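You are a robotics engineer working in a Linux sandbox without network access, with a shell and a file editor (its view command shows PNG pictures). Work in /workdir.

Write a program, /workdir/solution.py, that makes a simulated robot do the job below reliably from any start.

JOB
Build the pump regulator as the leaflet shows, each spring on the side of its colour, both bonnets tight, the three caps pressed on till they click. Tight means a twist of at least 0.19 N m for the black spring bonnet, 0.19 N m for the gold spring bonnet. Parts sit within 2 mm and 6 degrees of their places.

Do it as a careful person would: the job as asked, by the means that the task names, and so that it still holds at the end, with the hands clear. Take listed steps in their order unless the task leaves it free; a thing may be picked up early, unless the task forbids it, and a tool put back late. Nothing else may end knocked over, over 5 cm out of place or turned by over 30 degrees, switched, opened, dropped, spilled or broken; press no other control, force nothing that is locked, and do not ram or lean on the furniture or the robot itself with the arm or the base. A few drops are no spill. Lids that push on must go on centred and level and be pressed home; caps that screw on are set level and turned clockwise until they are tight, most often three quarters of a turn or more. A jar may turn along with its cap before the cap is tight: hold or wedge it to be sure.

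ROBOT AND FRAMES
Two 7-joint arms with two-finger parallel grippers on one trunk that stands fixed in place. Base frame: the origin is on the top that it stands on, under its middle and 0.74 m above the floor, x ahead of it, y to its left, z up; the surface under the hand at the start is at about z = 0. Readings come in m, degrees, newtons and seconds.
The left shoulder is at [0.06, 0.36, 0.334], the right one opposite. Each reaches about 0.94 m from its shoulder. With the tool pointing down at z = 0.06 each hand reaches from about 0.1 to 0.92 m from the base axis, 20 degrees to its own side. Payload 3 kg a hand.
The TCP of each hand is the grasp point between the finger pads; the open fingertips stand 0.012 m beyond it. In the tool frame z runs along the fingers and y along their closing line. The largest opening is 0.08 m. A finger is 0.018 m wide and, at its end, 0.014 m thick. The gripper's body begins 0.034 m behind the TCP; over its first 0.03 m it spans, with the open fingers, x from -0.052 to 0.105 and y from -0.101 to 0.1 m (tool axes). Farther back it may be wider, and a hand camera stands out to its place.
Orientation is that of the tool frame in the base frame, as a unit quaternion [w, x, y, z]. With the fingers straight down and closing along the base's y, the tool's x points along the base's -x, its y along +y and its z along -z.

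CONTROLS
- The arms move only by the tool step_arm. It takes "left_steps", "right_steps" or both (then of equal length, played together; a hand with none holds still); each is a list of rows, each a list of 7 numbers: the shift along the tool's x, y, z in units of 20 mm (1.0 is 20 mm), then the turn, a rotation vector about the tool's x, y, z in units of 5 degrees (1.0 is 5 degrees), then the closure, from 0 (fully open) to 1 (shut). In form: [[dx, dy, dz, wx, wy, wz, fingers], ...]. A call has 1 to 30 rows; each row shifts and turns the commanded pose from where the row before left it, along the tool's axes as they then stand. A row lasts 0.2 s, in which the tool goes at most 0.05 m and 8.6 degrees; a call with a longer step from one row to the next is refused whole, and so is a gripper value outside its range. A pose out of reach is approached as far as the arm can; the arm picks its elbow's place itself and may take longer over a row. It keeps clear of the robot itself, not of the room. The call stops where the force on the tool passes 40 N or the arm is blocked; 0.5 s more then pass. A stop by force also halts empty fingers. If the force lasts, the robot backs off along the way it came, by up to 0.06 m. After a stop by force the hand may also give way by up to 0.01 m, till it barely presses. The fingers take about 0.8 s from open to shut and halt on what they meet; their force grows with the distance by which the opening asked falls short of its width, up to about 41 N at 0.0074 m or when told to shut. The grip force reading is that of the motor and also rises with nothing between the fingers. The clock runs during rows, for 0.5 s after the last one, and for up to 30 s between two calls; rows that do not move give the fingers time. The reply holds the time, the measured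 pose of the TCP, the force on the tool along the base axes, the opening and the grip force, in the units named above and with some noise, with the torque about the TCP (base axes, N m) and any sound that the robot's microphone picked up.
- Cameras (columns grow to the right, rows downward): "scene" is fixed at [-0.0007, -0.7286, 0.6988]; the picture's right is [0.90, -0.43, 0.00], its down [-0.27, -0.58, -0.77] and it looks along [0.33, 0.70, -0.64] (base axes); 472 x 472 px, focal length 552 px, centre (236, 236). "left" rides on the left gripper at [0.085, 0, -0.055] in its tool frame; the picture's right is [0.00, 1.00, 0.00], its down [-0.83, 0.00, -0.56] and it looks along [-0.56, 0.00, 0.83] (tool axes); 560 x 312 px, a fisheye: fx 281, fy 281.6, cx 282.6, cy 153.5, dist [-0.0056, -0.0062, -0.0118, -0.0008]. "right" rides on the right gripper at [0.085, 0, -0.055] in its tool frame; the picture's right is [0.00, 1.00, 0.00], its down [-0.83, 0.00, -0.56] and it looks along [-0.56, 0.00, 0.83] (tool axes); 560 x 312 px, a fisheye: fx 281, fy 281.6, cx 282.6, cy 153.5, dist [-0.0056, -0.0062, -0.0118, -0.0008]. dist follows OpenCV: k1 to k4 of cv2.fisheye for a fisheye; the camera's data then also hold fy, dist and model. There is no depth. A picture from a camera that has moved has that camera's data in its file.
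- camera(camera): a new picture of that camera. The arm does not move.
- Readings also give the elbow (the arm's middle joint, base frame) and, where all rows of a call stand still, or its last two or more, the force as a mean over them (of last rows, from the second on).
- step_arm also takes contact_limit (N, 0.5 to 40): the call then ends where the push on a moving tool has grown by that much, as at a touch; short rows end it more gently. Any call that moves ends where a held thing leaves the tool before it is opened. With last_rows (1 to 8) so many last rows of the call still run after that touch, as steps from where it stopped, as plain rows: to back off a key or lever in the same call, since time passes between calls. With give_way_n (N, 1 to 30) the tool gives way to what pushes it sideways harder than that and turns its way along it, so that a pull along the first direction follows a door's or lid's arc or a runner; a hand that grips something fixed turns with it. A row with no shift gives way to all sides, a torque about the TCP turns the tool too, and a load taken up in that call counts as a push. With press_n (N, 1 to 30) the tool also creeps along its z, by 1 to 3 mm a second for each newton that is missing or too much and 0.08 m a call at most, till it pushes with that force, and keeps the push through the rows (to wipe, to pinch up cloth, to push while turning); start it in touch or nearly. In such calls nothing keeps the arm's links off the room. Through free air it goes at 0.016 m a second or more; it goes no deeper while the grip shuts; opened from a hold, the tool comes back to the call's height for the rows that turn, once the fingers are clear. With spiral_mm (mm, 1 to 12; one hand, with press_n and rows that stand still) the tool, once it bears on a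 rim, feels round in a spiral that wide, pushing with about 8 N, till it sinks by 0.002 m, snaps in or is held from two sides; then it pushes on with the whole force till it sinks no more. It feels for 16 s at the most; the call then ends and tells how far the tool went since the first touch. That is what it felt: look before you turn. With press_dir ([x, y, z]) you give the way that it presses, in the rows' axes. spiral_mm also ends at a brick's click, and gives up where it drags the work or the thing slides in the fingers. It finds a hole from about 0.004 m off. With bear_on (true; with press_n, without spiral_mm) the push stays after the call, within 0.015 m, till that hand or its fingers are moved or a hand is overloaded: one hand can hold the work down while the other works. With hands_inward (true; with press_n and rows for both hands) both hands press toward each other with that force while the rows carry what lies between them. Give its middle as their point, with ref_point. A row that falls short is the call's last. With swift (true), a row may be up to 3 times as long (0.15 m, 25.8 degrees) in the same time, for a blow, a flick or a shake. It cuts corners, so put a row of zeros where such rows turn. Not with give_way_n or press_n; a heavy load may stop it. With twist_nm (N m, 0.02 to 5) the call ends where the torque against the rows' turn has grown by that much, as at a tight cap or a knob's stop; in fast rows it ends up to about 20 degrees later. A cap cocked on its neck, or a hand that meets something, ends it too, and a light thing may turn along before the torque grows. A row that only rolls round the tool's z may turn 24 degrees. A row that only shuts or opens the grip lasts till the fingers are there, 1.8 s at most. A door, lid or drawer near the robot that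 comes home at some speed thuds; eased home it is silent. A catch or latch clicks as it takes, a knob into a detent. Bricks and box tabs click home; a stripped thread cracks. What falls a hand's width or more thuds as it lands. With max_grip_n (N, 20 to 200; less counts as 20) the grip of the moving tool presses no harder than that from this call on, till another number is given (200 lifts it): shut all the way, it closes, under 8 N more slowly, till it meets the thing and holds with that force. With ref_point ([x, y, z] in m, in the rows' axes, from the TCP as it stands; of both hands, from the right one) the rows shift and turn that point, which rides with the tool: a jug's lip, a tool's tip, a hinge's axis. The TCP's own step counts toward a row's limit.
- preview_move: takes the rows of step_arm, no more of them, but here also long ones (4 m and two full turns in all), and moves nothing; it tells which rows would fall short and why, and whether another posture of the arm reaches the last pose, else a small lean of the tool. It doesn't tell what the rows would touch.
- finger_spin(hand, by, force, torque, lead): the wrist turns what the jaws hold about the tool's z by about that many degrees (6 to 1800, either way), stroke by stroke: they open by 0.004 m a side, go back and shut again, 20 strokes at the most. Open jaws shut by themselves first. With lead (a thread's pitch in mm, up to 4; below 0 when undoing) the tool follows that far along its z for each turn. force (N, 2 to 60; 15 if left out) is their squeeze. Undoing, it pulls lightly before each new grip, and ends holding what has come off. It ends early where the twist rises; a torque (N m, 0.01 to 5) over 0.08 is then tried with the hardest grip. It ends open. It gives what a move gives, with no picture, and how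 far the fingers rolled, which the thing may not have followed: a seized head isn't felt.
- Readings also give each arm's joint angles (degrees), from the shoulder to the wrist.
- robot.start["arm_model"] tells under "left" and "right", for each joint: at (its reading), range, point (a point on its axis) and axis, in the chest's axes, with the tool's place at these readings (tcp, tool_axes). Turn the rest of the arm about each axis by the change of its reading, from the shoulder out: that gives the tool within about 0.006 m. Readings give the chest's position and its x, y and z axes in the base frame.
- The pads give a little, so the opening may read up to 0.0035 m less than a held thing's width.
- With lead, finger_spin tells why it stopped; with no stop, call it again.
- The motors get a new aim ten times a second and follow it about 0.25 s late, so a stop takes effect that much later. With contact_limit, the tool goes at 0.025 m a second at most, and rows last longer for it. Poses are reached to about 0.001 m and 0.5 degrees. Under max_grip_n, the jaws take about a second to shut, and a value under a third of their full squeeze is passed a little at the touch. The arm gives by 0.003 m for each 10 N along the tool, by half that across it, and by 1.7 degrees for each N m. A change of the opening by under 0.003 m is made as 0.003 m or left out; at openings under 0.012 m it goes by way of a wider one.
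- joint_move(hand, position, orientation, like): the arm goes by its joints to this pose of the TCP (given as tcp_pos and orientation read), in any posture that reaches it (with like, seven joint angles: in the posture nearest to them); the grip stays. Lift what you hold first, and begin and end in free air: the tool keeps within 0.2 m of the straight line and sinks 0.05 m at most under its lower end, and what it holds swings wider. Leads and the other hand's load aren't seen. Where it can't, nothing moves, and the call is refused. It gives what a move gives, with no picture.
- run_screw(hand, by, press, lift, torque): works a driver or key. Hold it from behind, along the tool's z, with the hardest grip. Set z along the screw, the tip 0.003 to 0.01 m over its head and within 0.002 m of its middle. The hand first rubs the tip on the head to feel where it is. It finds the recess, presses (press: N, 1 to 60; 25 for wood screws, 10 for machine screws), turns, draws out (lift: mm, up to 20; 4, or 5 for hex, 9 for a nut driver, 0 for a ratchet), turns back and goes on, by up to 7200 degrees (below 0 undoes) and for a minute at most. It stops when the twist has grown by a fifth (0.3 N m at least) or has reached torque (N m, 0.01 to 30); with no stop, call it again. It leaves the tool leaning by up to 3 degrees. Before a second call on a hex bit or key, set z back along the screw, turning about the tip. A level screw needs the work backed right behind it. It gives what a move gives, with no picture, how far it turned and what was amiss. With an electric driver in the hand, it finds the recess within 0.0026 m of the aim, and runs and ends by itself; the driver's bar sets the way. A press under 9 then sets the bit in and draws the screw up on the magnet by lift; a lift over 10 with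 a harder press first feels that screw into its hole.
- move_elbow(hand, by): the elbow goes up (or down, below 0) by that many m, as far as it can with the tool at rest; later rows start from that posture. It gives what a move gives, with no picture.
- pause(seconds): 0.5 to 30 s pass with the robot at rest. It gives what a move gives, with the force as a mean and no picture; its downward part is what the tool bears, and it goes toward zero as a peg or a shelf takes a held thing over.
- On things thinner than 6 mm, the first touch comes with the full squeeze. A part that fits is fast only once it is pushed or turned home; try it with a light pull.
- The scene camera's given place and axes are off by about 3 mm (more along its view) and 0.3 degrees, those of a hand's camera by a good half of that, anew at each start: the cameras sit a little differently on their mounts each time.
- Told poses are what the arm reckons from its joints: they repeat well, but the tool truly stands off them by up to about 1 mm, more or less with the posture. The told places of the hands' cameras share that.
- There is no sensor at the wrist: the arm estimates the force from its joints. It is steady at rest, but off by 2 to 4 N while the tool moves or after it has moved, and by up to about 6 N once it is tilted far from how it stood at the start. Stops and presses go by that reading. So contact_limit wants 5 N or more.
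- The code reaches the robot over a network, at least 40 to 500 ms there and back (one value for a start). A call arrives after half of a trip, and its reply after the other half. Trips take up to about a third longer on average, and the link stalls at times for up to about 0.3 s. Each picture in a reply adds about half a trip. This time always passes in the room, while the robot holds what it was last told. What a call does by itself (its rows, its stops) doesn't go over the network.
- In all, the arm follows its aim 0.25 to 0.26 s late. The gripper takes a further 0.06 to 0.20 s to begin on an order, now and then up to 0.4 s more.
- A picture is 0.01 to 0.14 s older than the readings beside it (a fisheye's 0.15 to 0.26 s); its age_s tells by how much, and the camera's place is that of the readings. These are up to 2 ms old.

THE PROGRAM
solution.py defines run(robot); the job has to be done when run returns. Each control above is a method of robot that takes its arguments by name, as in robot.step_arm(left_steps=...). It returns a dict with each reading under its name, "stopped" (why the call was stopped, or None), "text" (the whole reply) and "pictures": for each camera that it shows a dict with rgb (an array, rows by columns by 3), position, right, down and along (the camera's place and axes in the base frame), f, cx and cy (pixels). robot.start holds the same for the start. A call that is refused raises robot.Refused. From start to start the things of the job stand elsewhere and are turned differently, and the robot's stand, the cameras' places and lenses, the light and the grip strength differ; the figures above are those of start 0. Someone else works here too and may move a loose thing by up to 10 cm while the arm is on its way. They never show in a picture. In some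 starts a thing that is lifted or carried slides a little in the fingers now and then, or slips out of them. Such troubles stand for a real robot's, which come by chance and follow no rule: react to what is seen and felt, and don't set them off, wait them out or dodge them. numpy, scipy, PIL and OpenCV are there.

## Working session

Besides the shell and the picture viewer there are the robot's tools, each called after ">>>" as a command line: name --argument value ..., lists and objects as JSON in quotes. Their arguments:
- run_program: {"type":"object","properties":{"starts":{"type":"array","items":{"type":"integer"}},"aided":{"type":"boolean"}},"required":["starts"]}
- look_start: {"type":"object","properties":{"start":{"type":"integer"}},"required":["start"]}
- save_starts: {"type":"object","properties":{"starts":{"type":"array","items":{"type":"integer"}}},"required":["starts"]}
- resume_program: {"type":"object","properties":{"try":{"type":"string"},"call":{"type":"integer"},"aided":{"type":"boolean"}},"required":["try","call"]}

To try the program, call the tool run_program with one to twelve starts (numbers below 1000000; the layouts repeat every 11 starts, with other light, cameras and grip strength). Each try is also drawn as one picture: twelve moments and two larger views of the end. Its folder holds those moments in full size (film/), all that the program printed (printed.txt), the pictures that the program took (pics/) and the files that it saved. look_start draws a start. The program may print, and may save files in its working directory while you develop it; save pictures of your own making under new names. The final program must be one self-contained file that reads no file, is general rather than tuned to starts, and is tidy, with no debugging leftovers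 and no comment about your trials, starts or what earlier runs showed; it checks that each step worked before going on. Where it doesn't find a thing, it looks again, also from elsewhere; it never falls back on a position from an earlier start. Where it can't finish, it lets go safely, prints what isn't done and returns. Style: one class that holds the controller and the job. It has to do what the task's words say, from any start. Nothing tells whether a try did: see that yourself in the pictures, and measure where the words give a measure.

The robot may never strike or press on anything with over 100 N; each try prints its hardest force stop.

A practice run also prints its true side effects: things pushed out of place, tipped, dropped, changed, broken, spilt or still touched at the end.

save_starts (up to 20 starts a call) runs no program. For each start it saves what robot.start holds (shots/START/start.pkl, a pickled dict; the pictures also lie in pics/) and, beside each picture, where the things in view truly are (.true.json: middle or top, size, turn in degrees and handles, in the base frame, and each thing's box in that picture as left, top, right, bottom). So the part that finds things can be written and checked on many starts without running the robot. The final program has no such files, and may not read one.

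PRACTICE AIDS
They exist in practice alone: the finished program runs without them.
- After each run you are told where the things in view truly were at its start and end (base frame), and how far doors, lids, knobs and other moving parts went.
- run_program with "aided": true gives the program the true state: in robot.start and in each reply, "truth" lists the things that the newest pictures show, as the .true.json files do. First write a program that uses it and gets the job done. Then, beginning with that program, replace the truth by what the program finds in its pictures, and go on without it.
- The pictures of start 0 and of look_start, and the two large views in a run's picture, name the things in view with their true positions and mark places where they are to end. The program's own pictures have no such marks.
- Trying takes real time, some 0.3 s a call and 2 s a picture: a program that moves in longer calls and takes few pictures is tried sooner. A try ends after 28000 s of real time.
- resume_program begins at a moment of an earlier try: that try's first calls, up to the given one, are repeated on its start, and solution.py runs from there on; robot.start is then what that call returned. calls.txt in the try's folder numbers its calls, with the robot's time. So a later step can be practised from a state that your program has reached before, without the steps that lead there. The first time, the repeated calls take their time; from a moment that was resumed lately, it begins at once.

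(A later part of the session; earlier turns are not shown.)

```bash
cd /workdir && cat src/30_find.py
```

```text
    # ---------------------------------------------------------------- finding the fixtures

    @staticmethod
    def grid(xs, ys, cell):
        x, y = np.meshgrid(np.arange(*xs, cell), np.arange(*ys, cell), indexing='ij')
        return np.dstack([x, y, np.zeros_like(x)])

    def plan(self, views, images, points):
        """The mean of what the views' images show at a grid of points; near views count more."""
        total, weights = 0.0, 0.4
        for view, image in zip(views, images):
            local = self.seen_from(view, points)
            pixels = self.flatten(local)
            weight = np.minimum(0.35 / np.linalg.norm(local, axis=-1), 1.3) ** 2
            weight *= self.sample((image != 0).astype(np.float32), pixels)
            total, weights = total + weight * self.sample(image, pixels), weights + weight
        return total / weights

    def evidence(self, view, colour, hidden=()):
        """An image that is 1 where a colour shows, -1 on the bare bench and 0 where neither can be told."""
        shares = view['shares']
        shown = shares[colour] * ~(view['robot'] | self.cover(view, hidden, 2))
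        return (shown.astype(np.float32) - shares['bench']) * view['clear'] / 255

    def find_block(self, views, colour, height, x, y, area, yaws, hidden=()):
        """The place where a level rectangle (its spans in mm) of a colour stands out best from the bench."""
        points = self.grid(*area, 0.004)
        plan = self.plan(views, [self.evidence(view, colour, hidden) for view in views], points + height * UP)
        size = (int(np.hypot(np.abs(x).max(), np.abs(y).max()) / 4) + 5) * 0.004
        pattern, best = self.grid((-size, size + MM), (-size, size + MM), 0.004) / MM, (0.0, None)
        for yaw in yaws:
            a, b = pattern @ self.heading(yaw), pattern @ self.heading(yaw + 90)
            outside = np.max([x[0] - a, a - x[1], y[0] - b, b - y[1]], 0)
            kernel = np.clip(-outside / 2, -1, 1) * (outside < 14)
            scores = cv2.filter2D(plan, -1, kernel / np.abs(kernel).sum(), borderType=cv2.BORDER_CONSTANT)
            if scores.max() > best[0]:
                best = scores.max(), dict(centre=points.reshape(-1, 3)[scores.argmax()], yaw=float(yaw))
        log('block', colour, best)
        return best[1] if best[0] > 0.25 else None

    def fit_place(self, views, place, shapes, reach, turn, hidden=()):
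        """Moves a place on the bench till the shapes that stand there meet the views' edges."""
        for share in (1.0, 0.4):
            moves = self.shifts(reach * share, (1, 0, 0), (0, 1, 0)) + self.turns(turn * share, place['centre'], UP)
            shift, spin, _ = self.fit(views, shapes(place), place['centre'], moves, hidden)
            place.update(centre=place['centre'] + shift, yaw=place['yaw'] + self.bearing(spin[:, 0]))

    def slab(self, place, length, width, corner, heights):
        """A block with rounded upright edges, all in mm."""
        return np.vstack([self.circle(centre, UP, corner * MM, 12) for centre in self.block(
            place, (corner - length / 2, length / 2 - corner), (corner - width / 2, width / 2 - corner), heights)])

    def body_shapes(self, body):
        return [([self.slab(body, 88, 220, 3, (0, 10))], 'blue'), ([self.slab(body, 56, 156, 8, (68,))], 'grey')]

    def carrier_shapes(self, carrier):
        return [([self.slab(carrier, 150, 40, 4, (0, 18))], 'grey')]

    def leaflet_piece(self, leaflet):
        return np.vstack([self.block(leaflet, (0, 193), (-210, 210), (0,)),
                          self.block(leaflet, (186, 193), (-210, 210), (265,))])

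    def find_body(self, views):
        """Finds the regulator's body; which is its red side is told later, from close by."""
        self.body = self.find_block(views, 'blue', 0.01, (-44, 44), (-110, 110), ((0.1, 0.6), (-0.5, 0.5)),
                                    range(-90, 90, 3))
        if self.body:
            self.fit_place(views, self.body, self.body_shapes, 0.007, 3)

    def find_fixtures(self, views):
        """Finds the leaflet and the two carriers."""
        self.carriers = []
        self.leaflet = self.find_block(views, 'grey', 0.0, (0, 200), (-210, 210), ((0.3, 0.8), (-0.55, 0.65)),
                                       range(-30, 31, 2), self.fixed_pieces())
        if self.leaflet:
            self.fit_place(views, self.leaflet, lambda place: [([self.leaflet_piece(place)], 'grey')], 0.012, 2)
            log('leaflet', self.leaflet)
        for _ in range(2):
            carrier = self.find_block(views, 'grey', 0.016, (-75, 75), (-20, 20), ((0.0, 0.62), (-0.56, 0.62)),
                                      range(-180, 0, 4), self.scenery())
            if carrier:
                self.fit_place(views, carrier, self.carrier_shapes, 0.006, 4, self.scenery())
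                log('carrier', carrier)
                self.carriers.append(carrier)

    def bore_shapes(self, narrow):
        """The sharp edges on top of the empty body, with the narrow bore on a given side."""
        discs = [(0, 68, 6.7, 'dark'), (narrow, 77, 6.3, 'dark'), (-narrow, 77, 7.8, 'dark'),
                 (1, 78, 12.8, 'light'), (-1, 78, 12.8, 'light')]
        return [([self.circle(self.port(side) + z * MM * UP, UP, radius * MM, 48)], shade)
                for side, z, radius, shade in discs] + self.body_shapes(self.body)[1:]

    def calibrate(self, hand, views):
        """Fits the body and the mounting error of a hand's camera to views; the narrow bore marks the red side."""
        def moves(view):
            return (self.shifts(size, (1, 0, 0), (0, 1, 0)) + self.turns(turn, self.body['centre'], UP)
                    + self.shifts(-size, *view['tool'].T) + self.turns(-turn, view['at'], *view['tool'].T))

        camera = self.cameras[hand]
        for size, turn in ((0.005, 0.3), (0.003, 0.6), (0.0015, 0.4), (0.001, 0.4)):
            fits = {narrow: self.align(views, self.bore_shapes(narrow), moves) for narrow in (1, -1)}
            narrow = max(fits, key=lambda narrow: fits[narrow][1])
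            amounts, found = fits[narrow]
            log('   sides', [round(fit[1], 2) for fit in fits.values()])
            self.body = dict(centre=self.body['centre'] + size * np.append(amounts[:2], 0),
                             yaw=self.body['yaw'] + turn * amounts[2] + 90 * (1 - narrow))
            camera.update(offset=camera['offset'] + size * amounts[3:6],
                          turn=Rotation.from_rotvec(np.radians(turn) * amounts[6:]).as_matrix() @ camera['turn'])
        log('calibrated', hand, self.body, camera['offset'], np.degrees(Rotation.from_matrix(camera['turn']).as_rotvec()), found)
        if found > 0.55:
            camera['body'] = self.body

    def find_bench(self, views):
        """Marks the cells of the height map that lie on the bench top."""
        points = self.grid(*BENCH, 0.004)
        images = [(view['shares']['bench'] / np.float32(127) - 1) * view['clear'] for view in views]
        plan = self.plan(views, images, points)
        bare = cv2.morphologyEx((plan > 0.2).astype(np.uint8), cv2.MORPH_OPEN, np.ones((5, 5), np.uint8))
        _, labels, sizes, _ = cv2.connectedComponentsWithStats(bare)
        top = points[labels == 1 + sizes[1:, cv2.CC_STAT_AREA].argmax()]
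        self.bench = cv2.erode(self.height_map([top + UP]), np.ones((7, 7), np.uint8)) > 0

    def scenery(self):
        """Convex pieces of the body, the carriers and the leaflet."""
        return self.fixed_pieces() + ([self.leaflet_piece(self.leaflet)] if self.leaflet else [])

    # ---------------------------------------------------------------- finding the parts

    def posed(self, kind, spot, slope, heading=0.0):
        """A part that rests with its middle over a spot, its axis rising at a slope toward a heading."""
        axis = self.heading(heading) * np.cos(np.radians(slope)) + UP * np.sin(np.radians(slope))
        thing = dict(kind=kind, foot=spot - axis * self.length(kind) / 2, axis=axis)
        thing['foot'][2] += spot[2] - np.vstack(self.hulls(thing))[:, 2].min()
        return thing

    def match(self, thing, views, images, reach):
        """Slides a part over the bench to where its outline holds the most evidence, and notes how well it fits."""
        steps = self.grid((-reach, reach + 1e-6), (-reach, reach + 1e-6), max(0.5 * MM, reach / 14))
        pieces, sums, area = self.hulls(thing, 16), np.zeros((*steps.shape[:2], 2)), 1.0
        for view, image in zip(views, images):
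            local = self.seen_from(view, self.middle(thing) + steps)
            pixels = self.flatten(local)
            centre = pixels[len(steps) // 2, len(steps) // 2]
            if local[..., 2].min() < 0.04 or np.any(np.abs(centre - VIEW_SIZE / 2) > VIEW_SIZE / 2 + 20):
                continue
            flat = [cv2.convexHull(self.project(view, piece).astype(np.float32))[:, 0] for piece in pieces]
            corner, far = np.floor(np.vstack(flat).min(0)) - 1, np.ceil(np.vstack(flat).max(0)) + 2
            mask = np.zeros((3 * (far - corner)).astype(int)[::-1], np.float32)
            for outline in flat:
                cv2.fillConvexPoly(mask, np.round(3 * (outline - corner) + 1).astype(np.int32), 1)
            mask = cv2.resize(mask, None, fx=1 / 3, fy=1 / 3, interpolation=cv2.INTER_AREA)
            span = np.ceil(np.abs(pixels - centre).max((0, 1))) + 1
            patch = self.sample(image, self.grid(*np.stack([corner - span, far + span], 1), 1).transpose(1, 0, 2))
            held, told = (cv2.matchTemplate(layer, mask, cv2.TM_CCORR) for layer in (patch, np.abs(patch)))
            held = (held + cv2.dilate(held, np.ones((3, 3), np.uint8))) / 2
            sums += self.sample(np.dstack([held, told]), pixels - centre + span)
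            area += mask.sum()
        best = np.unravel_index(sums[..., 0].argmax(), steps.shape[:2])
        score, told = sums[best]
        return dict(thing, foot=thing['foot'] + steps[best], score=score - 0.08 * (area - told),
                    fit=score / (told + 20), seen=told / area)

    def poses_near(self, kind, spot, views, images):
        """The best place near a spot for each of the ways in which a part can rest."""
        def best(slope, headings, place, reach):
            things = [self.posed(kind, place * [1, 1, 0] + spot * UP, slope, heading) for heading in headings]
            return max((self.match(thing, views, images, reach) for thing in things), key=lambda thing: thing['score'])

        plain, length = len(PARTS[kind].rings) == 1, self.length(kind)
        poses = [best(slope, [0], spot, 0.012) for slope in ([90] if plain or length > 0.03 else [90, -90])]
        for slope in PARTS[kind].lies:
            rough = best(slope, range(0, 180 if plain else 360, 20), spot, 0.008 + length / 3)
            for flip in [0] if plain else [0, 180]:
                headings = self.bearing(rough['axis']) + flip + np.array([-8, 0, 8])
                thing = best(slope, headings, self.middle(rough), 0.008)
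                poses.append(best(slope, self.bearing(thing['axis']) + np.array([-4, 0, 4]), self.middle(thing), 0.004))
        return poses

    def colour_evidence(self, views, colour, known):
        """Evidence for a colour in each view, without what the scenery and the known parts account for."""
        hidden = [piece for thing in known for piece in self.hulls(thing)]
        if colour == 'grey':
            hidden += self.scenery()
        else:
            hidden += [self.leaflet_piece(self.leaflet)] if self.leaflet else []
            hidden += [self.block(self.body, (-28, 28), (-78, 78), (36, 60))] * (colour in ('red', 'green'))
        return [self.evidence(view, colour, hidden) for view in views]

    def refine(self, thing, views, reach=0.003, hidden=()):
        """A part moved over the bench, and turned if it lies, till its outline meets the edges in the views."""
        middle, colour = self.middle(thing), PARTS[thing['kind']].colour
        moves = self.shifts(reach, (1, 0, 0), (0, 1, 0))
        if self.stance(thing) == 'lying':
            moves += self.turns(6, middle, UP)
        shift, spin, found = self.fit(views, [(self.hulls(thing, 48), colour)], middle, moves, hidden)
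        foot = middle + shift + spin @ (thing['foot'] - middle)
        return dict(thing, foot=foot, axis=spin @ thing['axis'], edges=found)

    def best_resting(self, thing, views, images):
        """A short part as it is, or resting in another way if that clearly meets the edges in the views better."""
        if thing.get('sunk') or self.length(thing['kind']) > 0.04:
            return thing
        spot = self.middle(thing) * [1, 1, 0] + np.vstack(self.hulls(thing))[:, 2].min() * UP
        rivals = [self.refine(self.refine(rival, views), views, 0.001)
                  for rival in self.poses_near(thing['kind'], spot, views, images)]
        log('   rivals', round(thing['edges'], 2), [round(rival['edges'], 2) for rival in rivals])
        return max([thing] + rivals, key=lambda pose: pose['edges'] + 0.1 * (pose is thing))

    def hollow_on_top(self, cap, views):
        """Above 0 where the views show that a tamper cap's dark, open end is the one taken for its top."""
        radius, votes = PARTS[cap['kind']].rings[0][2] * MM, 0.0
        for sign, centre in ((1, cap['foot'] + cap['axis'] * self.length(cap['kind'])), (-1, cap['foot'])):
            spots = np.stack([self.circle(centre, cap['axis'], share * radius) for share in (0.25, 0.82)])
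            for view in views:
                sight = view['at'] + view['tool'] @ view['place'] - centre
                facing = sign * cap['axis'] @ self.unit(sight)
                pixels = self.project(view, spots)
                if facing > 0.3 and self.sample(view['clear'].astype(np.uint8), pixels).all():
                    middle, rim = np.median(self.sample(view['rgb'], pixels).max(2), 1)
                    votes += sign * facing * np.clip(0.75 - middle / (rim + 1), -0.25, 0.25) / np.linalg.norm(sight)
        return votes

    def right_way_up(self, thing, views):
        """A part as it is, or turned end for end if the views show it so."""
        kind, lying = thing['kind'], self.stance(thing) == 'lying'
        span = 2 * self.balance(kind) if lying else self.length(kind)
        turned = dict(thing, foot=thing['foot'] + thing['axis'] * span, axis=-thing['axis'])
        if 'tamper' in kind:
            log('   hollow', round(self.hollow_on_top(thing, views), 2))
            return turned if self.hollow_on_top(thing, views) > 0 else thing
        if len(PARTS[kind].rings) > 1 and lying == (self.length(kind) > 0.03):
            for reach in (0.005, 0.001) if lying else (0.003,):
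                turned = self.refine(turned, views, reach)
            log('   flip', round(thing['edges'], 2), round(turned['edges'], 2))
            return turned if turned['edges'] > thing['edges'] + 0.06 else thing
        return thing

    def spools_in_carriers(self, views, kinds, area):
        """The spools that stand in the carriers' holes."""
        holes = [hole for carrier in self.carriers for hole in self.block(carrier, (-50, 0, 50), (0,), (6,))
                 if all(low < value < high for value, (low, high) in zip(hole, area))]
        found = []
        for kind in ('pressure spool', 'flow spool'):
            taken = [thing['foot'] for thing in self.things + found]
            tries = [self.refine(dict(kind=kind, foot=hole, axis=UP, sunk=12), views, 0.0015) for hole in holes
                     if kind in kinds and all(np.linalg.norm(hole - foot) > 0.01 for foot in taken)]
            log('   holes', kind, [round(t['edges'], 2) for t in tries])
            best = max(tries, key=lambda thing: thing['edges'], default=None)
            if best and best['edges'] > 0.42:
                found.append(best)
        return found

    @staticmethod
    def count_like(thing, things):
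        """How many of some parts are of a part's kind and rest just like it."""
        return sum(other['kind'] == thing['kind'] and other['axis'] @ thing['axis'] > 0.95
                   and np.linalg.norm(other['foot'] - thing['foot']) < 0.004 for other in things)

    def detect(self, views, kinds, area=BENCH):
        """Looks in an area for parts of the listed kinds, apart from those already known."""
        points = self.grid(*area, MAP_CELL)
        points[..., 2] = self.at_points(self.height_map(self.fixed_pieces()), points)
        free = self.at_points(self.bench & (self.own < 0.04), points)
        found = self.spools_in_carriers(views, kinds, area)
        wanted = list(kinds)
        for thing in found:
            wanted.remove(thing['kind'])
        for colour in ('yellow', 'red', 'green', 'brass', 'grey'):
            fresh, misses = free.copy(), 0
            while misses < 4 and any(PARTS[kind].colour == colour for kind in wanted):
                images = self.colour_evidence(views, colour, self.things + found)
                plan = cv2.GaussianBlur(self.plan(views, images, points + 0.008 * UP), (0, 0), 2.0) * fresh
                if plan.max() < 0.2:
                    break
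                spot = points.reshape(-1, 3)[plan.argmax()]
                tries = [thing for kind in PARTS if PARTS[kind].colour == colour
                         for thing in self.poses_near(kind, spot, views, images)]
                most = max(thing['score'] for thing in tries)
                near = sorted(views, key=lambda view: np.linalg.norm(self.seen_from(view, spot)))[:12]
                tries = [self.refine(thing, near) for thing in tries if thing['score'] >= most - 0.25 * abs(most)]
                thing = max(tries, key=lambda thing: thing['score'] / abs(most) + 1.5 * thing['edges']
                            + 0.1 * (thing['kind'] in wanted) + 0.07 * thing['axis'][2]
                            - 0.3 * self.count_like(thing, self.misjudged))
                log('   blob', colour, spot, round(plan.max(), 2), [(t['kind'], self.stance(t), int(t['score']), round(t['fit'], 2), round(t['seen'], 2), round(t['edges'], 2)) for t in sorted(tries, key=lambda t: -t['score'])[:4]])
                if thing['kind'] in wanted and thing['fit'] > 0.6 and thing['seen'] > 0.25:
                    wanted.remove(thing['kind'])
                    found.append(self.right_way_up(thing, near))
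                else:
                    misses += 1
                    fresh &= np.linalg.norm((points - spot)[..., :2], axis=2) > 0.015
        return found
```

```bash
cd /workdir && sed -n 215,465p src/10_core.py
```

```text
        size = 2 * int(round(margin / MAP_CELL)) + 1
        wide = cv2.dilate(heights, cv2.getStructuringElement(cv2.MORPH_ELLIPSE, (size, size)))
        return np.where(wide > 0, wide + margin, 0)

    @staticmethod
    def hand_points(opening):
        """Points on the hand's faces, in the tool frame."""
        half = opening / MM / 2
        prisms = [(-width, width, outline, 11) for width, outline in HAND]
        for sign in (1, -1):
            prisms += [(sign * half, sign * (half + 14), [(-9, 12), (9, 12), (9, -9), (-9, -9)], 7),
                       (sign * (half + 12), sign * (half + 27), [(-10, -20), (10, -20), (10, -34), (-10, -34)], 10)]
        points = []
        for left, right, outline, pitch in prisms:
            corners = np.array(outline, float)
            rim = np.vstack([np.linspace(a, b, int(np.linalg.norm(b - a) / pitch) + 1, endpoint=False)
                             for a, b in zip(corners, np.roll(corners, -1, 0))])
            points += [np.insert(rim, 1, y, 1) for y in np.linspace(left, right, int(abs(right - left) / pitch) + 2)]
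            points += [np.insert((rim[::2] + corners.mean(0)) / 2, 1, y, 1) for y in (left, right)]
        return np.vstack(points) * MM

    def load_points(self, hand):
        """Points on a hand and on what it holds, in the tool frame."""
        points = self.hand_points(max(self.opening(hand), 0.08 * (1 - self.closure[hand])))
        return np.vstack([points, *(self.hulls(self.held) if self.held else [])])

    def arm_centres(self, hand, joints):
        """Points along the middle of the wrist and forearm, for rows of joint angles."""
        tcp, tool, points, axes = self.forward(hand, joints)
        elbow, wrist, pin = points[:, 3], points[:, 5], axes[:, 5]
        centres = [tcp - 0.207 * tool[:, :, 2], wrist + 0.06 * pin, wrist - 0.06 * pin]
        return np.stack(centres + [wrist + share * (elbow - wrist) for share in (0.25, 0.5, 0.75)], 1)

    def arm_points(self, hand, joints):
        """Points on the underside of the wrist and forearm, for rows of joint angles."""
        ball = np.vstack([self.circle(-UP * np.sin(dip), UP, np.cos(dip), 14) for dip in (0, 0.5, 0.9, 1.3)])
        return (self.arm_centres(hand, joints)[:, :, None] + 0.062 * ball).reshape(len(joints), -1, 3)

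    def strain(self, hand, joints):
        """What it costs that the arm crowds the robot's posts or the other shoulder, or stretches its wrist."""
        links = self.arm_points(hand, joints)
        crowding = (self.at_points(self.own, links) > links[..., 2]).mean(1)
        other = self.block(dict(centre=self.shoulder(hand) * [1, -1, 0], yaw=0.0), (-60, 0, 60), (0,), (270, 334))
        gap = np.linalg.norm(self.arm_centres(hand, joints)[:, :, None] - other, axis=-1).min((1, 2))
        return 30 * crowding + 100 * np.maximum(0.19 - gap, 0) + np.clip(16 - np.degrees(joints[:, 5]), 0, 30) / 6

    def depth_in(self, heights, points):
        """By how much each set of points has to rise to be clear of a height map."""
        return (self.at_points(heights, points) - points[..., 2]).max(-1)

    def clearance(self, maps, points):
        """The widest of the margins that each set of points keeps."""
        return np.max([np.where(self.depth_in(heights, points) < 0, margin, 0)
                       for margin, heights in zip(MARGINS, maps)], 0)

    def hidden(self, thing, places, frames):
        """For poses of the tool, whether the robot or a fixture hides some of a part from the hand's camera."""
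        start = self.middle(thing) * [1, 1, 0] + (thing['foot'][2] + thing.get('sunk', 0) * MM) * UP
        sights = np.linspace(start, places + frames @ EYE, 20, axis=-2)[..., 2:, :]
        return self.depth_in(np.maximum(self.height_map(self.fixed_pieces()), self.own), sights) > 0

    def way_out(self, places, frames):
        """The way out of a grasp: straight up, but aslant where the tool leans far over to get close to the robot."""
        close = np.linalg.norm((places[..., None, :] - self.posts())[..., :2], axis=-1).min(-1, keepdims=True) < 0.135
        return UP - (close & (frames[..., 2:, 0] > 0.5)) * frames[..., 2] * [1.2, 1.2, 0]

    # ---------------------------------------------------------------- motion

    def pose(self, hand):
        w, x, y, z = self.now[hand + '_orientation']
        return np.array(self.now[hand + '_tcp_pos']), Rotation.from_quat([x, y, z, w]).as_matrix()

    def opening(self, hand):
        return self.now[hand + '_grip_width']

    def force(self, hand):
        return np.array(self.now[hand + '_contact_force'])

    def rows(self, hand, poses, step, turn=8.0):
        """Rows that lead from the present pose through the given ones."""
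        place, axes = self.pose(hand)
        rows = []
        for goal, goal_axes in poses:
            spin = Rotation.from_matrix(axes.T @ goal_axes).as_rotvec()
            count = max(1, int(np.ceil(max(np.linalg.norm(goal - place) / step,
                                           np.degrees(np.linalg.norm(spin)) / turn))))
            for k in range(count):
                tool = axes @ Rotation.from_rotvec(spin * k / count).as_matrix()
                shift = tool.T @ (goal - place) / count / 0.02
                rows.append([*shift.tolist(), *(np.degrees(spin) / count / 5).tolist(), self.closure[hand]])
            place, axes = goal, goal_axes
        return rows

    def still(self, hand, count=1):
        return [[0.0] * 6 + [self.closure[hand]]] * count

    def note(self, reply):
        """Takes in the readings of a call; raises Upset if the held part has left the fingers."""
        self.now = reply
        log('   heard', reply['heard']) if reply.get('heard') else None
        self.clicked |= any(sound in str(reply.get('heard')) for sound in ('snap', 'click'))
        if self.held and self.opening(self.active) < 0.003:
            log('LOST', self.held['kind'], self.pose(self.active)[0], reply['stopped'])
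            self.held = None
            self.doubts.append(self.pose(self.active)[0])
            raise self.Upset('the part has slipped out')

    def play(self, hand, rows, **options):
        """Runs rows; returns why they ended early, or None."""
        for first in range(0, len(rows), 30):
            self.note(self.robot.step_arm(**{hand + '_steps': rows[first:first + 30]}, **options))
            reason = self.now['stopped'] or next((key for key in self.now if 'out of reach' in key), None)
            if reason:
                return reason
        return None

    def move(self, hand, place, axes=None, step=0.02, **options):
        axes = self.pose(hand)[1] if axes is None else axes
        return self.play(hand, self.rows(hand, [(place, axes)], step), **options)

    def settle(self, hand, place, axes, within=0.6 * MM):
        """Takes out what the arm lags behind a pose in free air."""
        for _ in range(2):
            at, tool = self.pose(hand)
            askew = np.degrees(Rotation.from_matrix(tool.T @ axes).magnitude())
            if np.linalg.norm(at - place) < within and askew < 0.6:
                break
            self.move(hand, place, axes, 0.01)

    def set_jaws(self, hand, opening, **options):
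        self.closure[hand] = float(np.clip(1 - opening / 0.08, 0, 1))
        self.play(hand, self.still(hand), **options)

    def route(self, hand, goal, goal_axes):
        """Poses that swing the tool about its shoulder to a goal, no higher than the bench's things ask."""
        start, axes = self.pose(hand)
        yaw, tilt, roll = np.transpose([self.angles(axes), self.angles(goal_axes)])
        base, side = self.shoulder(hand), SIDE[hand]
        reach = [np.linalg.norm((p - base)[:2]) for p in (start, goal)]
        azimuth = np.array([self.bearing(p - base) for p in (start, goal)])
        wrist = self.wrap(side * (yaw - azimuth), np.array([self.now[hand + '_joint angles'][6], -45]))
        count = int(min(22, max(np.linalg.norm(goal - start) / 0.045, np.ptp(wrist) / 16,
                                np.ptp(azimuth) / 8, np.ptp(tilt) / 8))) + 1
        share = np.linspace(0, 1, 3 * count + 1)
        swing, radius, wrist, tilt, roll, level = (np.interp(share, (0, 1), ends) for ends in
                                                   (azimuth, reach, wrist, tilt, roll, (start[2], goal[2])))
        if count > 4:
            radius = np.maximum(radius, np.interp(share, (0, 0.2, 0.8, 1), (reach[0], 0.31, 0.31, reach[1])))
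        places = base + radius[:, None] * np.array([self.heading(a) for a in swing])
        frames = self.frame(swing + side * wrist, tilt, roll)
        wide = self.swollen(self.relief(), 0.016)
        cloud = places[:, None] + self.load_points(hand) @ frames.transpose(0, 2, 1)
        need = np.maximum(level, self.depth_in(np.maximum(wide, np.minimum(self.own_maps[-1], 0.15)), cloud) + 0.008)
        need = np.max([np.pad(need, 3, 'edge')[k:k + len(need)] for k in range(7)], 0)
        places[:, 2] = np.minimum(np.maximum.accumulate(need), np.maximum.accumulate(need[::-1])[::-1])
        places, frames = places[::3], frames[::3]
        joints, _ = self.inverse(hand, places, frames)
        places[:, 2] += max(0.0, self.depth_in(wide, self.arm_points(hand, joints)).max())
        return list(zip(places, frames)) + [(goal, goal_axes)]

    def reachable(self, hand, poses):
        try:
            reply = self.robot.preview_move(**{hand + '_steps': self.rows(hand, poses, 9.0, 179.0)})
        except self.robot.Refused:
            return False
        log('   preview', len(poses), reply['text'][:130].replace('\n', ' ')) if 'fall short' in reply['text'] else None
        return not any('fall short' in key for key in reply)

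    def travel(self, hand, goal, axes):
        """Takes the tool to a pose in free air."""
        poses = self.route(hand, goal, axes)
        stop = self.play(hand, self.rows(hand, poses, 0.03 if self.held else 0.045))
        miss = np.linalg.norm(self.pose(hand)[0] - goal)
        log('travel', hand, goal, np.round(self.angles(axes)), 'top', round(max(p[2] for p, _ in poses), 3), 'miss', round(miss, 4), stop, self.now[hand + '_joint angles'])
        return stop is None and miss < 0.012

    def lift(self, hand, goal, step=0.01):
        """Raises the tool to a place; if the robot itself is in the way, it steps aside first."""
        for _ in range(2):
            stop = self.move(hand, goal, step=step)
            at, tool = self.pose(hand)
            if at[2] > goal[2] - 0.01 or 'force' in str(stop):
                return
        room, cloud = self.swollen(self.relief(), 0.002), at + self.load_points(hand) @ tool.T
        log('   sidestep', at, stop)
        for size, turn, rise in product((0.05, 0.1), (0, 45, -45, 90, -90, 135, -135, 180), (0.02, 0.0)):
            way = np.linspace(0.1, 1, 19)[:, None, None] * (size * self.heading(turn) + rise * UP)
            aside = at + way[-1, 0]
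            poses = [(aside, tool), (aside * [1, 1, 0] + max(goal[2], aside[2]) * UP, tool)]
            if self.depth_in(room, cloud + way).max() < 0 and self.reachable(hand, poses):
                self.play(hand, self.rows(hand, poses, step))
                return

    def swing(self, hand, x, y, z, yaw):
        """Goes by the joints to a pose high over the hand's own side, and arrives with the elbow up."""
        place, axes = np.array([x, SIDE[hand] * y, z]), self.frame(SIDE[hand] * yaw)
        joints = np.degrees(self.inverse(hand, place[None], axes[None])[0][0])
        try:
            self.note(self.robot.joint_move(hand=hand, position=place.tolist(), like=joints.tolist(),
                                            orientation=np.roll(Rotation.from_matrix(axes).as_quat(), 1).tolist()))
        except self.robot.Refused:
            self.travel(hand, place, axes)
        log('swing', hand, self.now[hand + '_joint angles'], self.now['stopped'], self.now['t'])

    def retire(self, hand, station=READY):
        """Takes a hand up and out of the work, straight up and leaning if its wrist is caught, and on to a station."""
        at, tool = self.pose(hand)
        hinge = self.heading(self.bearing(at - self.shoulder(hand)) - 90)
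        goals = [(np.array(READY[:3]) * [1, SIDE[hand], 1], self.frame(0.0))]
        goals += [(at * [1, 1, 0] + 0.42 * UP, Rotation.from_rotvec(lean * hinge, degrees=True).as_matrix() @ tool)
                  for lean in (0, 20, -20, 40, -40)]
        for goal in goals:
            if self.reachable(hand, self.route(hand, *goal)) and self.travel(hand, *goal):
                break
        else:
            self.lift(hand, self.pose(hand)[0] * [1, 1, 0] + 0.42 * UP, 0.02)
        if self.pose(hand)[0][2] < 0.32:
            raise self.Failed(f'the {hand} arm finds no way out')
        self.swing(hand, *station)

    def use(self, hand):
        """Parks the other hand and brings this one out; straightens its arm if the elbow has drifted aside."""
        if self.active != hand:
            if self.active:
                self.retire(self.active, PARKED)
            self.active = hand
            self.body = self.cameras[hand].get('body', self.body)
            self.swing(hand, *READY)
        elif self.elbow_aside(hand) > (60 if self.held else 40):
            self.retire(hand)

    def elbow_aside(self, hand):
        return abs(self.now[hand + '_joint angles'][2])

    def either_hand(self):
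        """Both hands, with what it costs to change over to one."""
        return {hand: 0.5 * (hand != self.active) for hand in SIDE}

    def hands_for(self, step):
        """The hands that can bring a step's part right down into its port."""
        place = self.port(step.side) + (step.low + PARTS[step.kind].grip) * MM * UP
        return [hand for hand in SIDE if (hand, step) not in self.unfit
                and self.inverse(hand, place[None], self.frame([0.0]))[1][0] > 0] or list(SIDE)

    # ---------------------------------------------------------------- grasps

    def stance(self, thing):
        rise = thing['axis'][2]
        return 'upright' if rise > 0.95 else 'inverted' if rise < -0.95 else 'lying'

    @staticmethod
```

```bash
cd /workdir && sed -n 1,300p src/40_job.py
```

```text
    # ---------------------------------------------------------------- keeping track of the parts

    def loose(self):
        return [thing for thing in self.things if 'step' not in thing]

    def steps_left(self):
        return [step for step in STEPS if all(thing.get('step') != step for thing in self.things)]

    def missing(self):
        """The kinds of the parts whose place is not known."""
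        kinds = [step.kind for step in STEPS]
        for thing in self.things + [self.held] * bool(self.held):
            kinds.remove(thing['kind'])
        return kinds

    def others(self, thing):
        return [other for other in self.things if other is not thing]

    def doubt(self, thing):
        """Forgets where a part is, and has it looked for there."""
        self.things = self.others(thing)
        self.doubts.append(self.middle(thing))

    def fitted(self, step):
        """A step's part in its final place."""
        top = 78 if 'spool' in step.kind else 68
        return dict(kind=step.kind, foot=self.port(step.side) + step.rest * MM * UP, axis=UP,
                    sunk=max(0, top - step.rest), step=step)

    def started(self, step):
        """A cap or bonnet that stands in its port and has yet to be made fast."""
        thing = self.fitted(step)
        del thing['step']
        return dict(thing, foot=thing['foot'] + STANDOFF[step.fitting] * MM * UP)

    def clear_arms(self):
        for hand in sorted(SIDE, key=lambda hand: -abs(self.pose(hand)[0][1])):
            places = self.pose(hand)[0] * [1, 1, 0], np.array(READY[:3]) * [1, SIDE[hand], 0]
            self.play(hand, self.rows(hand, [(place + READY[2] * UP, self.frame(0.0)) for place in places], 0.045))
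            self.swing(hand, *PARKED)

    def views_from(self, hand, stations):
        """Takes a picture at each station (x, y, z, yaw) that the hand gets to."""
        self.use(hand)
        self.closure[hand] = 0.0
        views = []
        for *place, yaw in stations:
            if self.reachable(hand, self.route(hand, np.array(place), self.frame(yaw))):
                self.travel(hand, np.array(place), self.frame(yaw))
                views.append(self.look(hand))
        return views

    def survey(self, shift=0.0):
        """Looks over the whole bench with both hands, and finds the fixtures and all loose parts anew."""
        views = {hand: self.views_from(hand, [(x - shift, side * (y + shift), z, side * (yaw - 400 * shift))
                                              for x, y, z, yaw in SURVEY]) for hand, side in SIDE.items()}
        if not self.body:
            self.find_body(sum(views.values(), []))
        if not self.body:
            return
        for hand in reversed(SIDE):
            if 'body' not in self.cameras[hand] and not self.things:
                close = self.views_from(hand, [(*self.port(side)[:2], z, SIDE[hand] * yaw)
                                               for side, z, yaw in CLOSE_UPS])
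                self.calibrate(hand, views[hand][2::3] + close)
                views[hand] += close
        views = sum(views.values(), [])
        self.things = [thing for thing in self.things if 'step' in thing]
        self.find_fixtures(views)
        self.find_bench(views)
        self.things += self.detect(views, self.missing())
        tell(self, *self.things)

    def look_round(self, spot):
        """Looks at a spot from three sides, and finds anew the parts that are in doubt there."""
        log('look round', spot)
        views, low = [], max(0.14, self.at_points(self.swollen(self.relief(), 0.03), spot) + 0.02)
        for middle in (0, 120, 240):
            options = [(abs(turn) / 15 - tilt / 10 + 60 * rise, spot * [1, 1, 0] + (low + rise) * UP
                        - short * self.heading(middle + turn), (middle + turn, tilt, 0), 0.08)
                       for turn in (0, 20, -20, 40, -40) for tilt in (0, -15) for rise in (0, 0.03, 0.07)
                       for short in (0.03, 0.08)]
            found = self.choose(options, self.relief(), self.either_hand(), 0.0)
            if found:
                hand, point, axes, _ = found
                self.closure[hand] = 0.0
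                self.travel(hand, point, axes)
                views.append(self.look(hand))
        if views:
            self.review(views)
            self.look_in_port(views, spot)
            self.things += self.detect(views, self.missing(), [(c - 0.2, c + 0.2) for c in spot[:2]])
            tell(self, *self.loose())

    def look_in_port(self, views, spot):
        """Takes note of the next part if it stands in its port; caps and bonnets then still have to be made fast."""
        step = self.steps_left()[0]
        thing = self.started(step) if step.fitting in STANDOFF else self.fitted(step)
        near = np.linalg.norm((spot - thing['foot'])[:2]) < 0.05
        if near and step.kind in self.missing() and self.shows(thing, views):
            self.things.append(thing)

    def review(self, views):
        """Checks the loose parts and the carriers against fresh views, and doubts those that are gone."""
        for thing in self.loose():
            away = min(np.linalg.norm(self.seen_from(view, self.middle(thing))) for view in views)
            if away < 0.4 and not thing.get('sunk'):
                seen = self.match(thing, views, self.evidence_for(thing, views), 0.006)
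                log('      review', thing['kind'], round(away, 2), 'fit', round(seen['fit'], 2), 'seen', round(seen['seen'], 2), np.round((seen['foot'] - thing['foot']) * 1000, 1)) if seen['fit'] < 0.7 and seen['seen'] > 0.4 else None
                if seen['seen'] > 0.4 and seen['fit'] < (0.35 if away < 0.25 else -0.2):
                    self.doubt(thing)
        for carrier in self.carriers:
            top = [self.block(carrier, (-70, 70), (-15, 15), (18,))]
            shown = np.concatenate([view['shares']['bench'][self.cover(view, top) & view['clear']] for view in views])
            if len(shown) > 500 and shown.mean() > 0.3 * 255:
                log('      carrier gone', carrier, shown.mean())
                self.stale = True

    def evidence_for(self, thing, views):
        return self.colour_evidence(views, PARTS[thing['kind']].colour, self.others(thing))

    def search(self, step):
        """The loose parts for a step; looks again, first near by and then all over, where something is amiss."""
        for attempt in range(4):
            if attempt:
                self.doubts, self.stale = [], False
                self.survey(0.02 * attempt)
            while self.doubts and not self.stale:
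                spot = self.doubts.pop()
                if self.missing():
                    self.look_round(spot)
            if step not in self.steps_left():
                raise self.Upset('the part is in its place already')
            found = [thing for thing in self.loose() if thing['kind'] == step.kind]
            if found and not self.stale:
                return found
        raise self.Failed(f'the {step.kind} is not to be found')

    # ---------------------------------------------------------------- taking and setting down

    def reach(self, hand, point, axes, hover):
        """Travels to some way over a pose, and arrives with the elbow up."""
        above = point + hover * self.way_out(point, axes)
        arrived = self.travel(hand, above, axes)
        if arrived and self.elbow_aside(hand) > 60:
            self.retire(hand)
            arrived = self.travel(hand, above, axes)
        if not arrived:
            self.blocked.append((hand, point, self.angles(axes), 8))
            self.retire(hand)
            raise self.Upset('the hand did not get there')
        if self.elbow_aside(hand) > 25:
            self.note(self.robot.move_elbow(hand=hand, by=0.1))
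            log('   elbow', self.now[hand + '_joint angles'], self.now['t'])

    def close_in(self, hand, point, axes, height, step, limit):
        """Feels its way to some height over a pose; tells whether it met anything; backs out if the arm falls short."""
        way = self.way_out(point, axes)
        self.move(hand, point + height * way, axes, step, contact_limit=limit)
        log('   arrived', height, np.round((self.pose(hand)[0] - point - height * way) * 1000, 1))
        if not self.now['stopped'] and np.linalg.norm(self.pose(hand)[0] - point - height * way) > 0.004:
            self.blocked.append((hand, point, self.angles(axes), 12))
            self.move(hand, point + 0.06 * way, axes, 0.01)
            raise self.Upset('the arm falls short')
        return bool(self.now['stopped'])

    def confirm(self, thing, views):
        """Trims the place of a part by close views; raises Upset if it is not as it was known."""
        newest = views[-1]
        if self.hidden(thing, newest['at'], newest['tool']):
            newest['clear'] &= ~self.cover(newest, self.fixed_pieces() + self.own_pieces(), 2)
            log('   hidden', [round(self.in_view(view, thing), 2) for view in views])
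        self.review([newest])
        if self.doubts or self.stale:
            raise self.Upset('something has been moved')
        if max(self.in_view(view, thing) for view in views) < 0.4:
            return
        images = self.evidence_for(thing, views)
        seen = thing if thing.get('sunk') else self.match(thing, views, images, 0.006)
        seen = self.refine(self.refine(seen if seen.get('seen', 1) > 0.5 else thing, views), views, 0.001)
        seen = self.best_resting(seen, views, images)
        log('   confirm', thing['kind'], 'fit', round(seen.get('fit', 9), 2), 'seen', round(seen.get('seen', 9), 2), 'edges', round(seen['edges'], 2), np.round((self.middle(seen) - self.middle(thing)) * 1000, 1))
        tell(self, seen)
        if seen['edges'] > 0.33 and seen.get('fit', 1) > 0.6:
            seen = self.right_way_up(seen, views)
            thing.update(foot=seen['foot'], axis=seen['axis'])
        elif not self.count_like(thing, self.doubted):
            self.doubted.append(thing)
            self.doubt(thing)
            raise self.Upset('the part is not as it seemed')

    def in_view(self, view, thing):
        """How much of a part a view can show."""
        shown = view['clear'][self.cover(view, self.hulls(thing))]
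        return shown.sum() / (len(shown) + 1)

    def view_from_above(self, hand, opening):
        """A view of what lies under the fingers, from a little farther ahead if the hand has room there."""
        at, tool = self.pose(hand)
        ahead = at - 0.04 * tool[:, 0] * [1, 1, 0]
        room = self.swollen(np.maximum(self.relief(), self.own), 0.006)
        if -tool[2, 2] < 0.97 or self.depth_in(room, ahead + self.hand_points(opening) @ tool.T) > 0:
            return self.look(hand)
        self.move(hand, ahead, tool)
        view = self.look(hand)
        self.move(hand, at, tool)
        return view

    def pick(self, thing, grasp):
        """Takes a loose part by a chosen grasp and lifts it."""
        hand, point, axes, opening = grasp
        self.closure[hand] = 1 - opening / 0.08
        way, views = self.way_out(point, axes), []
        self.reach(hand, point, axes, 0.06)
        for height in (0.028, 0.0):
            views.append(self.look(hand) if views else self.view_from_above(hand, opening))
            middle, axis = self.middle(thing), thing['axis']
            self.confirm(thing, views)
            turn = self.wrap(self.bearing(thing['axis']) - self.bearing(axis)) * (self.stance(thing) == 'lying')
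            if np.linalg.norm(self.middle(thing) - middle) > 0.003 or abs(turn) > 4 or thing['axis'] @ axis < 0.99:
                thing['trims'] = thing.get('trims', 0) + 1
                if thing['trims'] > 2:
                    self.doubt(thing)
                raise self.Upset('the part lies a little otherwise')
            spin = Rotation.from_euler('z', turn, degrees=True).as_matrix()
            point, axes = self.middle(thing) + spin @ (point - middle), spin @ axes
            if self.close_in(hand, point, axes, height, 0.01 if height else 0.005, 8):
                state(self, hand, 'TOUCH')
                self.blocked.append((hand, point, self.angles(axes), 25))
                self.back_off(hand, thing, point + 0.06 * way)
            if height:
                self.settle(hand, point + height * way, axes)
        self.set_jaws(hand, 0.0)
        state(self, hand, 'shut')
        if not self.as_wide_as(hand, thing):
            self.set_jaws(hand, opening)
            self.back_off(hand, thing, point + 0.06 * way)
        self.take_in(hand, thing)
        self.lift(hand, point + 0.06 * way)

    def as_wide_as(self, hand, thing):
        """Tells whether the shut fingers stand as far apart as they should on a part."""
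        part, tool = PARTS[thing['kind']], self.pose(hand)[1]
        least = min(part.rings[-1][1], *(2 * ring[2] for ring in part.rings))
        most = np.ptp(np.vstack(self.hulls(thing)) @ tool[:, 1]) / MM
        if self.stance(thing) == 'upright' and tool[2, 2] < -0.87:
            least = most = part.width
        return least - 3.7 < self.opening(hand) / MM < most + 1.2

    def back_off(self, hand, thing, place):
        """Gives up a grasp and has the part looked for again."""
        self.lift(hand, place)
        self.misjudged.append(thing)
        self.doubt(thing)
        raise self.Upset('the grasp missed')

    def take_in(self, hand, thing):
        """Notes how a part that still rests in its place sits between the shut fingers."""
        at, tool = self.pose(hand)
        middle, axis = (self.middle(thing) - at) @ tool, thing['axis'] @ tool
        if abs(axis[1]) < 0.7 and abs(tool[2, 1]) < 0.05:
            middle, axis = middle * [1, 0, 1], self.unit(axis * [1, 0, 1])
        self.things = self.others(thing)
        self.held = dict(kind=thing['kind'], foot=middle - axis * self.length(thing['kind']) / 2, axis=axis,
                         width=self.opening(hand))

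    def carried(self, at, tool):
        """The held part in the base frame, with the tool at a pose."""
        return dict(kind=self.held['kind'], foot=at + tool @ self.held['foot'], axis=tool @ self.held['axis'])

    def released(self, at, tool):
        """The held part as it comes to rest on the bench when it is let go at a pose."""
        thing = self.carried(at, tool)
        slope = min([90, -90, *PARTS[thing['kind']].lies], key=lambda slope: abs(slope - self.slope(thing['axis'][2])))
        spot = thing['foot'] if slope == 90 else self.middle(thing)
        return self.posed(thing['kind'], spot * [1, 1, 0], slope, self.bearing(thing['axis']))

    def sits_fast(self, hand, view):
        """Notes by how much the held part has slid down in the fingers; tells whether they still hold it as before."""
        at, tool = self.pose(hand)
        thing = self.carried(at, tool)
        drop, _, found = self.fit([view], [(self.hulls(thing, 48), PARTS[thing['kind']].colour)], at,
                                  self.shifts(0.008, UP) + self.shifts(0.0006, tool[:, 1]))
        log('   sits', thing['kind'], round(found, 2), np.round(drop * 1000, 1), 'w', self.opening(hand), self.held['width'])
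        tell(self, thing)
        if drop[2] < -0.0015 and found > 0.4:
            self.held['foot'] = self.held['foot'] + drop[2] * tool[2]
        return abs(self.opening(hand) - self.held['width']) < 0.002 and found > 0.2

    def set_down(self, hand):
        """Puts the held part where it is easy to take again, upright if the hand allows it."""
        heights = self.relief()
        maps = [self.swollen(heights, margin) for margin in MARGINS]
        found = self.choose(self.resting_options(hand), heights, {hand: 0}, 0.035,
                            lambda *pose: self.handy(self.released(*pose), maps))
        found = found or self.choose(self.resting_options(hand), heights, {hand: 0}, 0.035)
        if not found:
            raise self.Failed(f'there is no room to set the {self.held["kind"]} down')
        _, point, axes, opening = found
```

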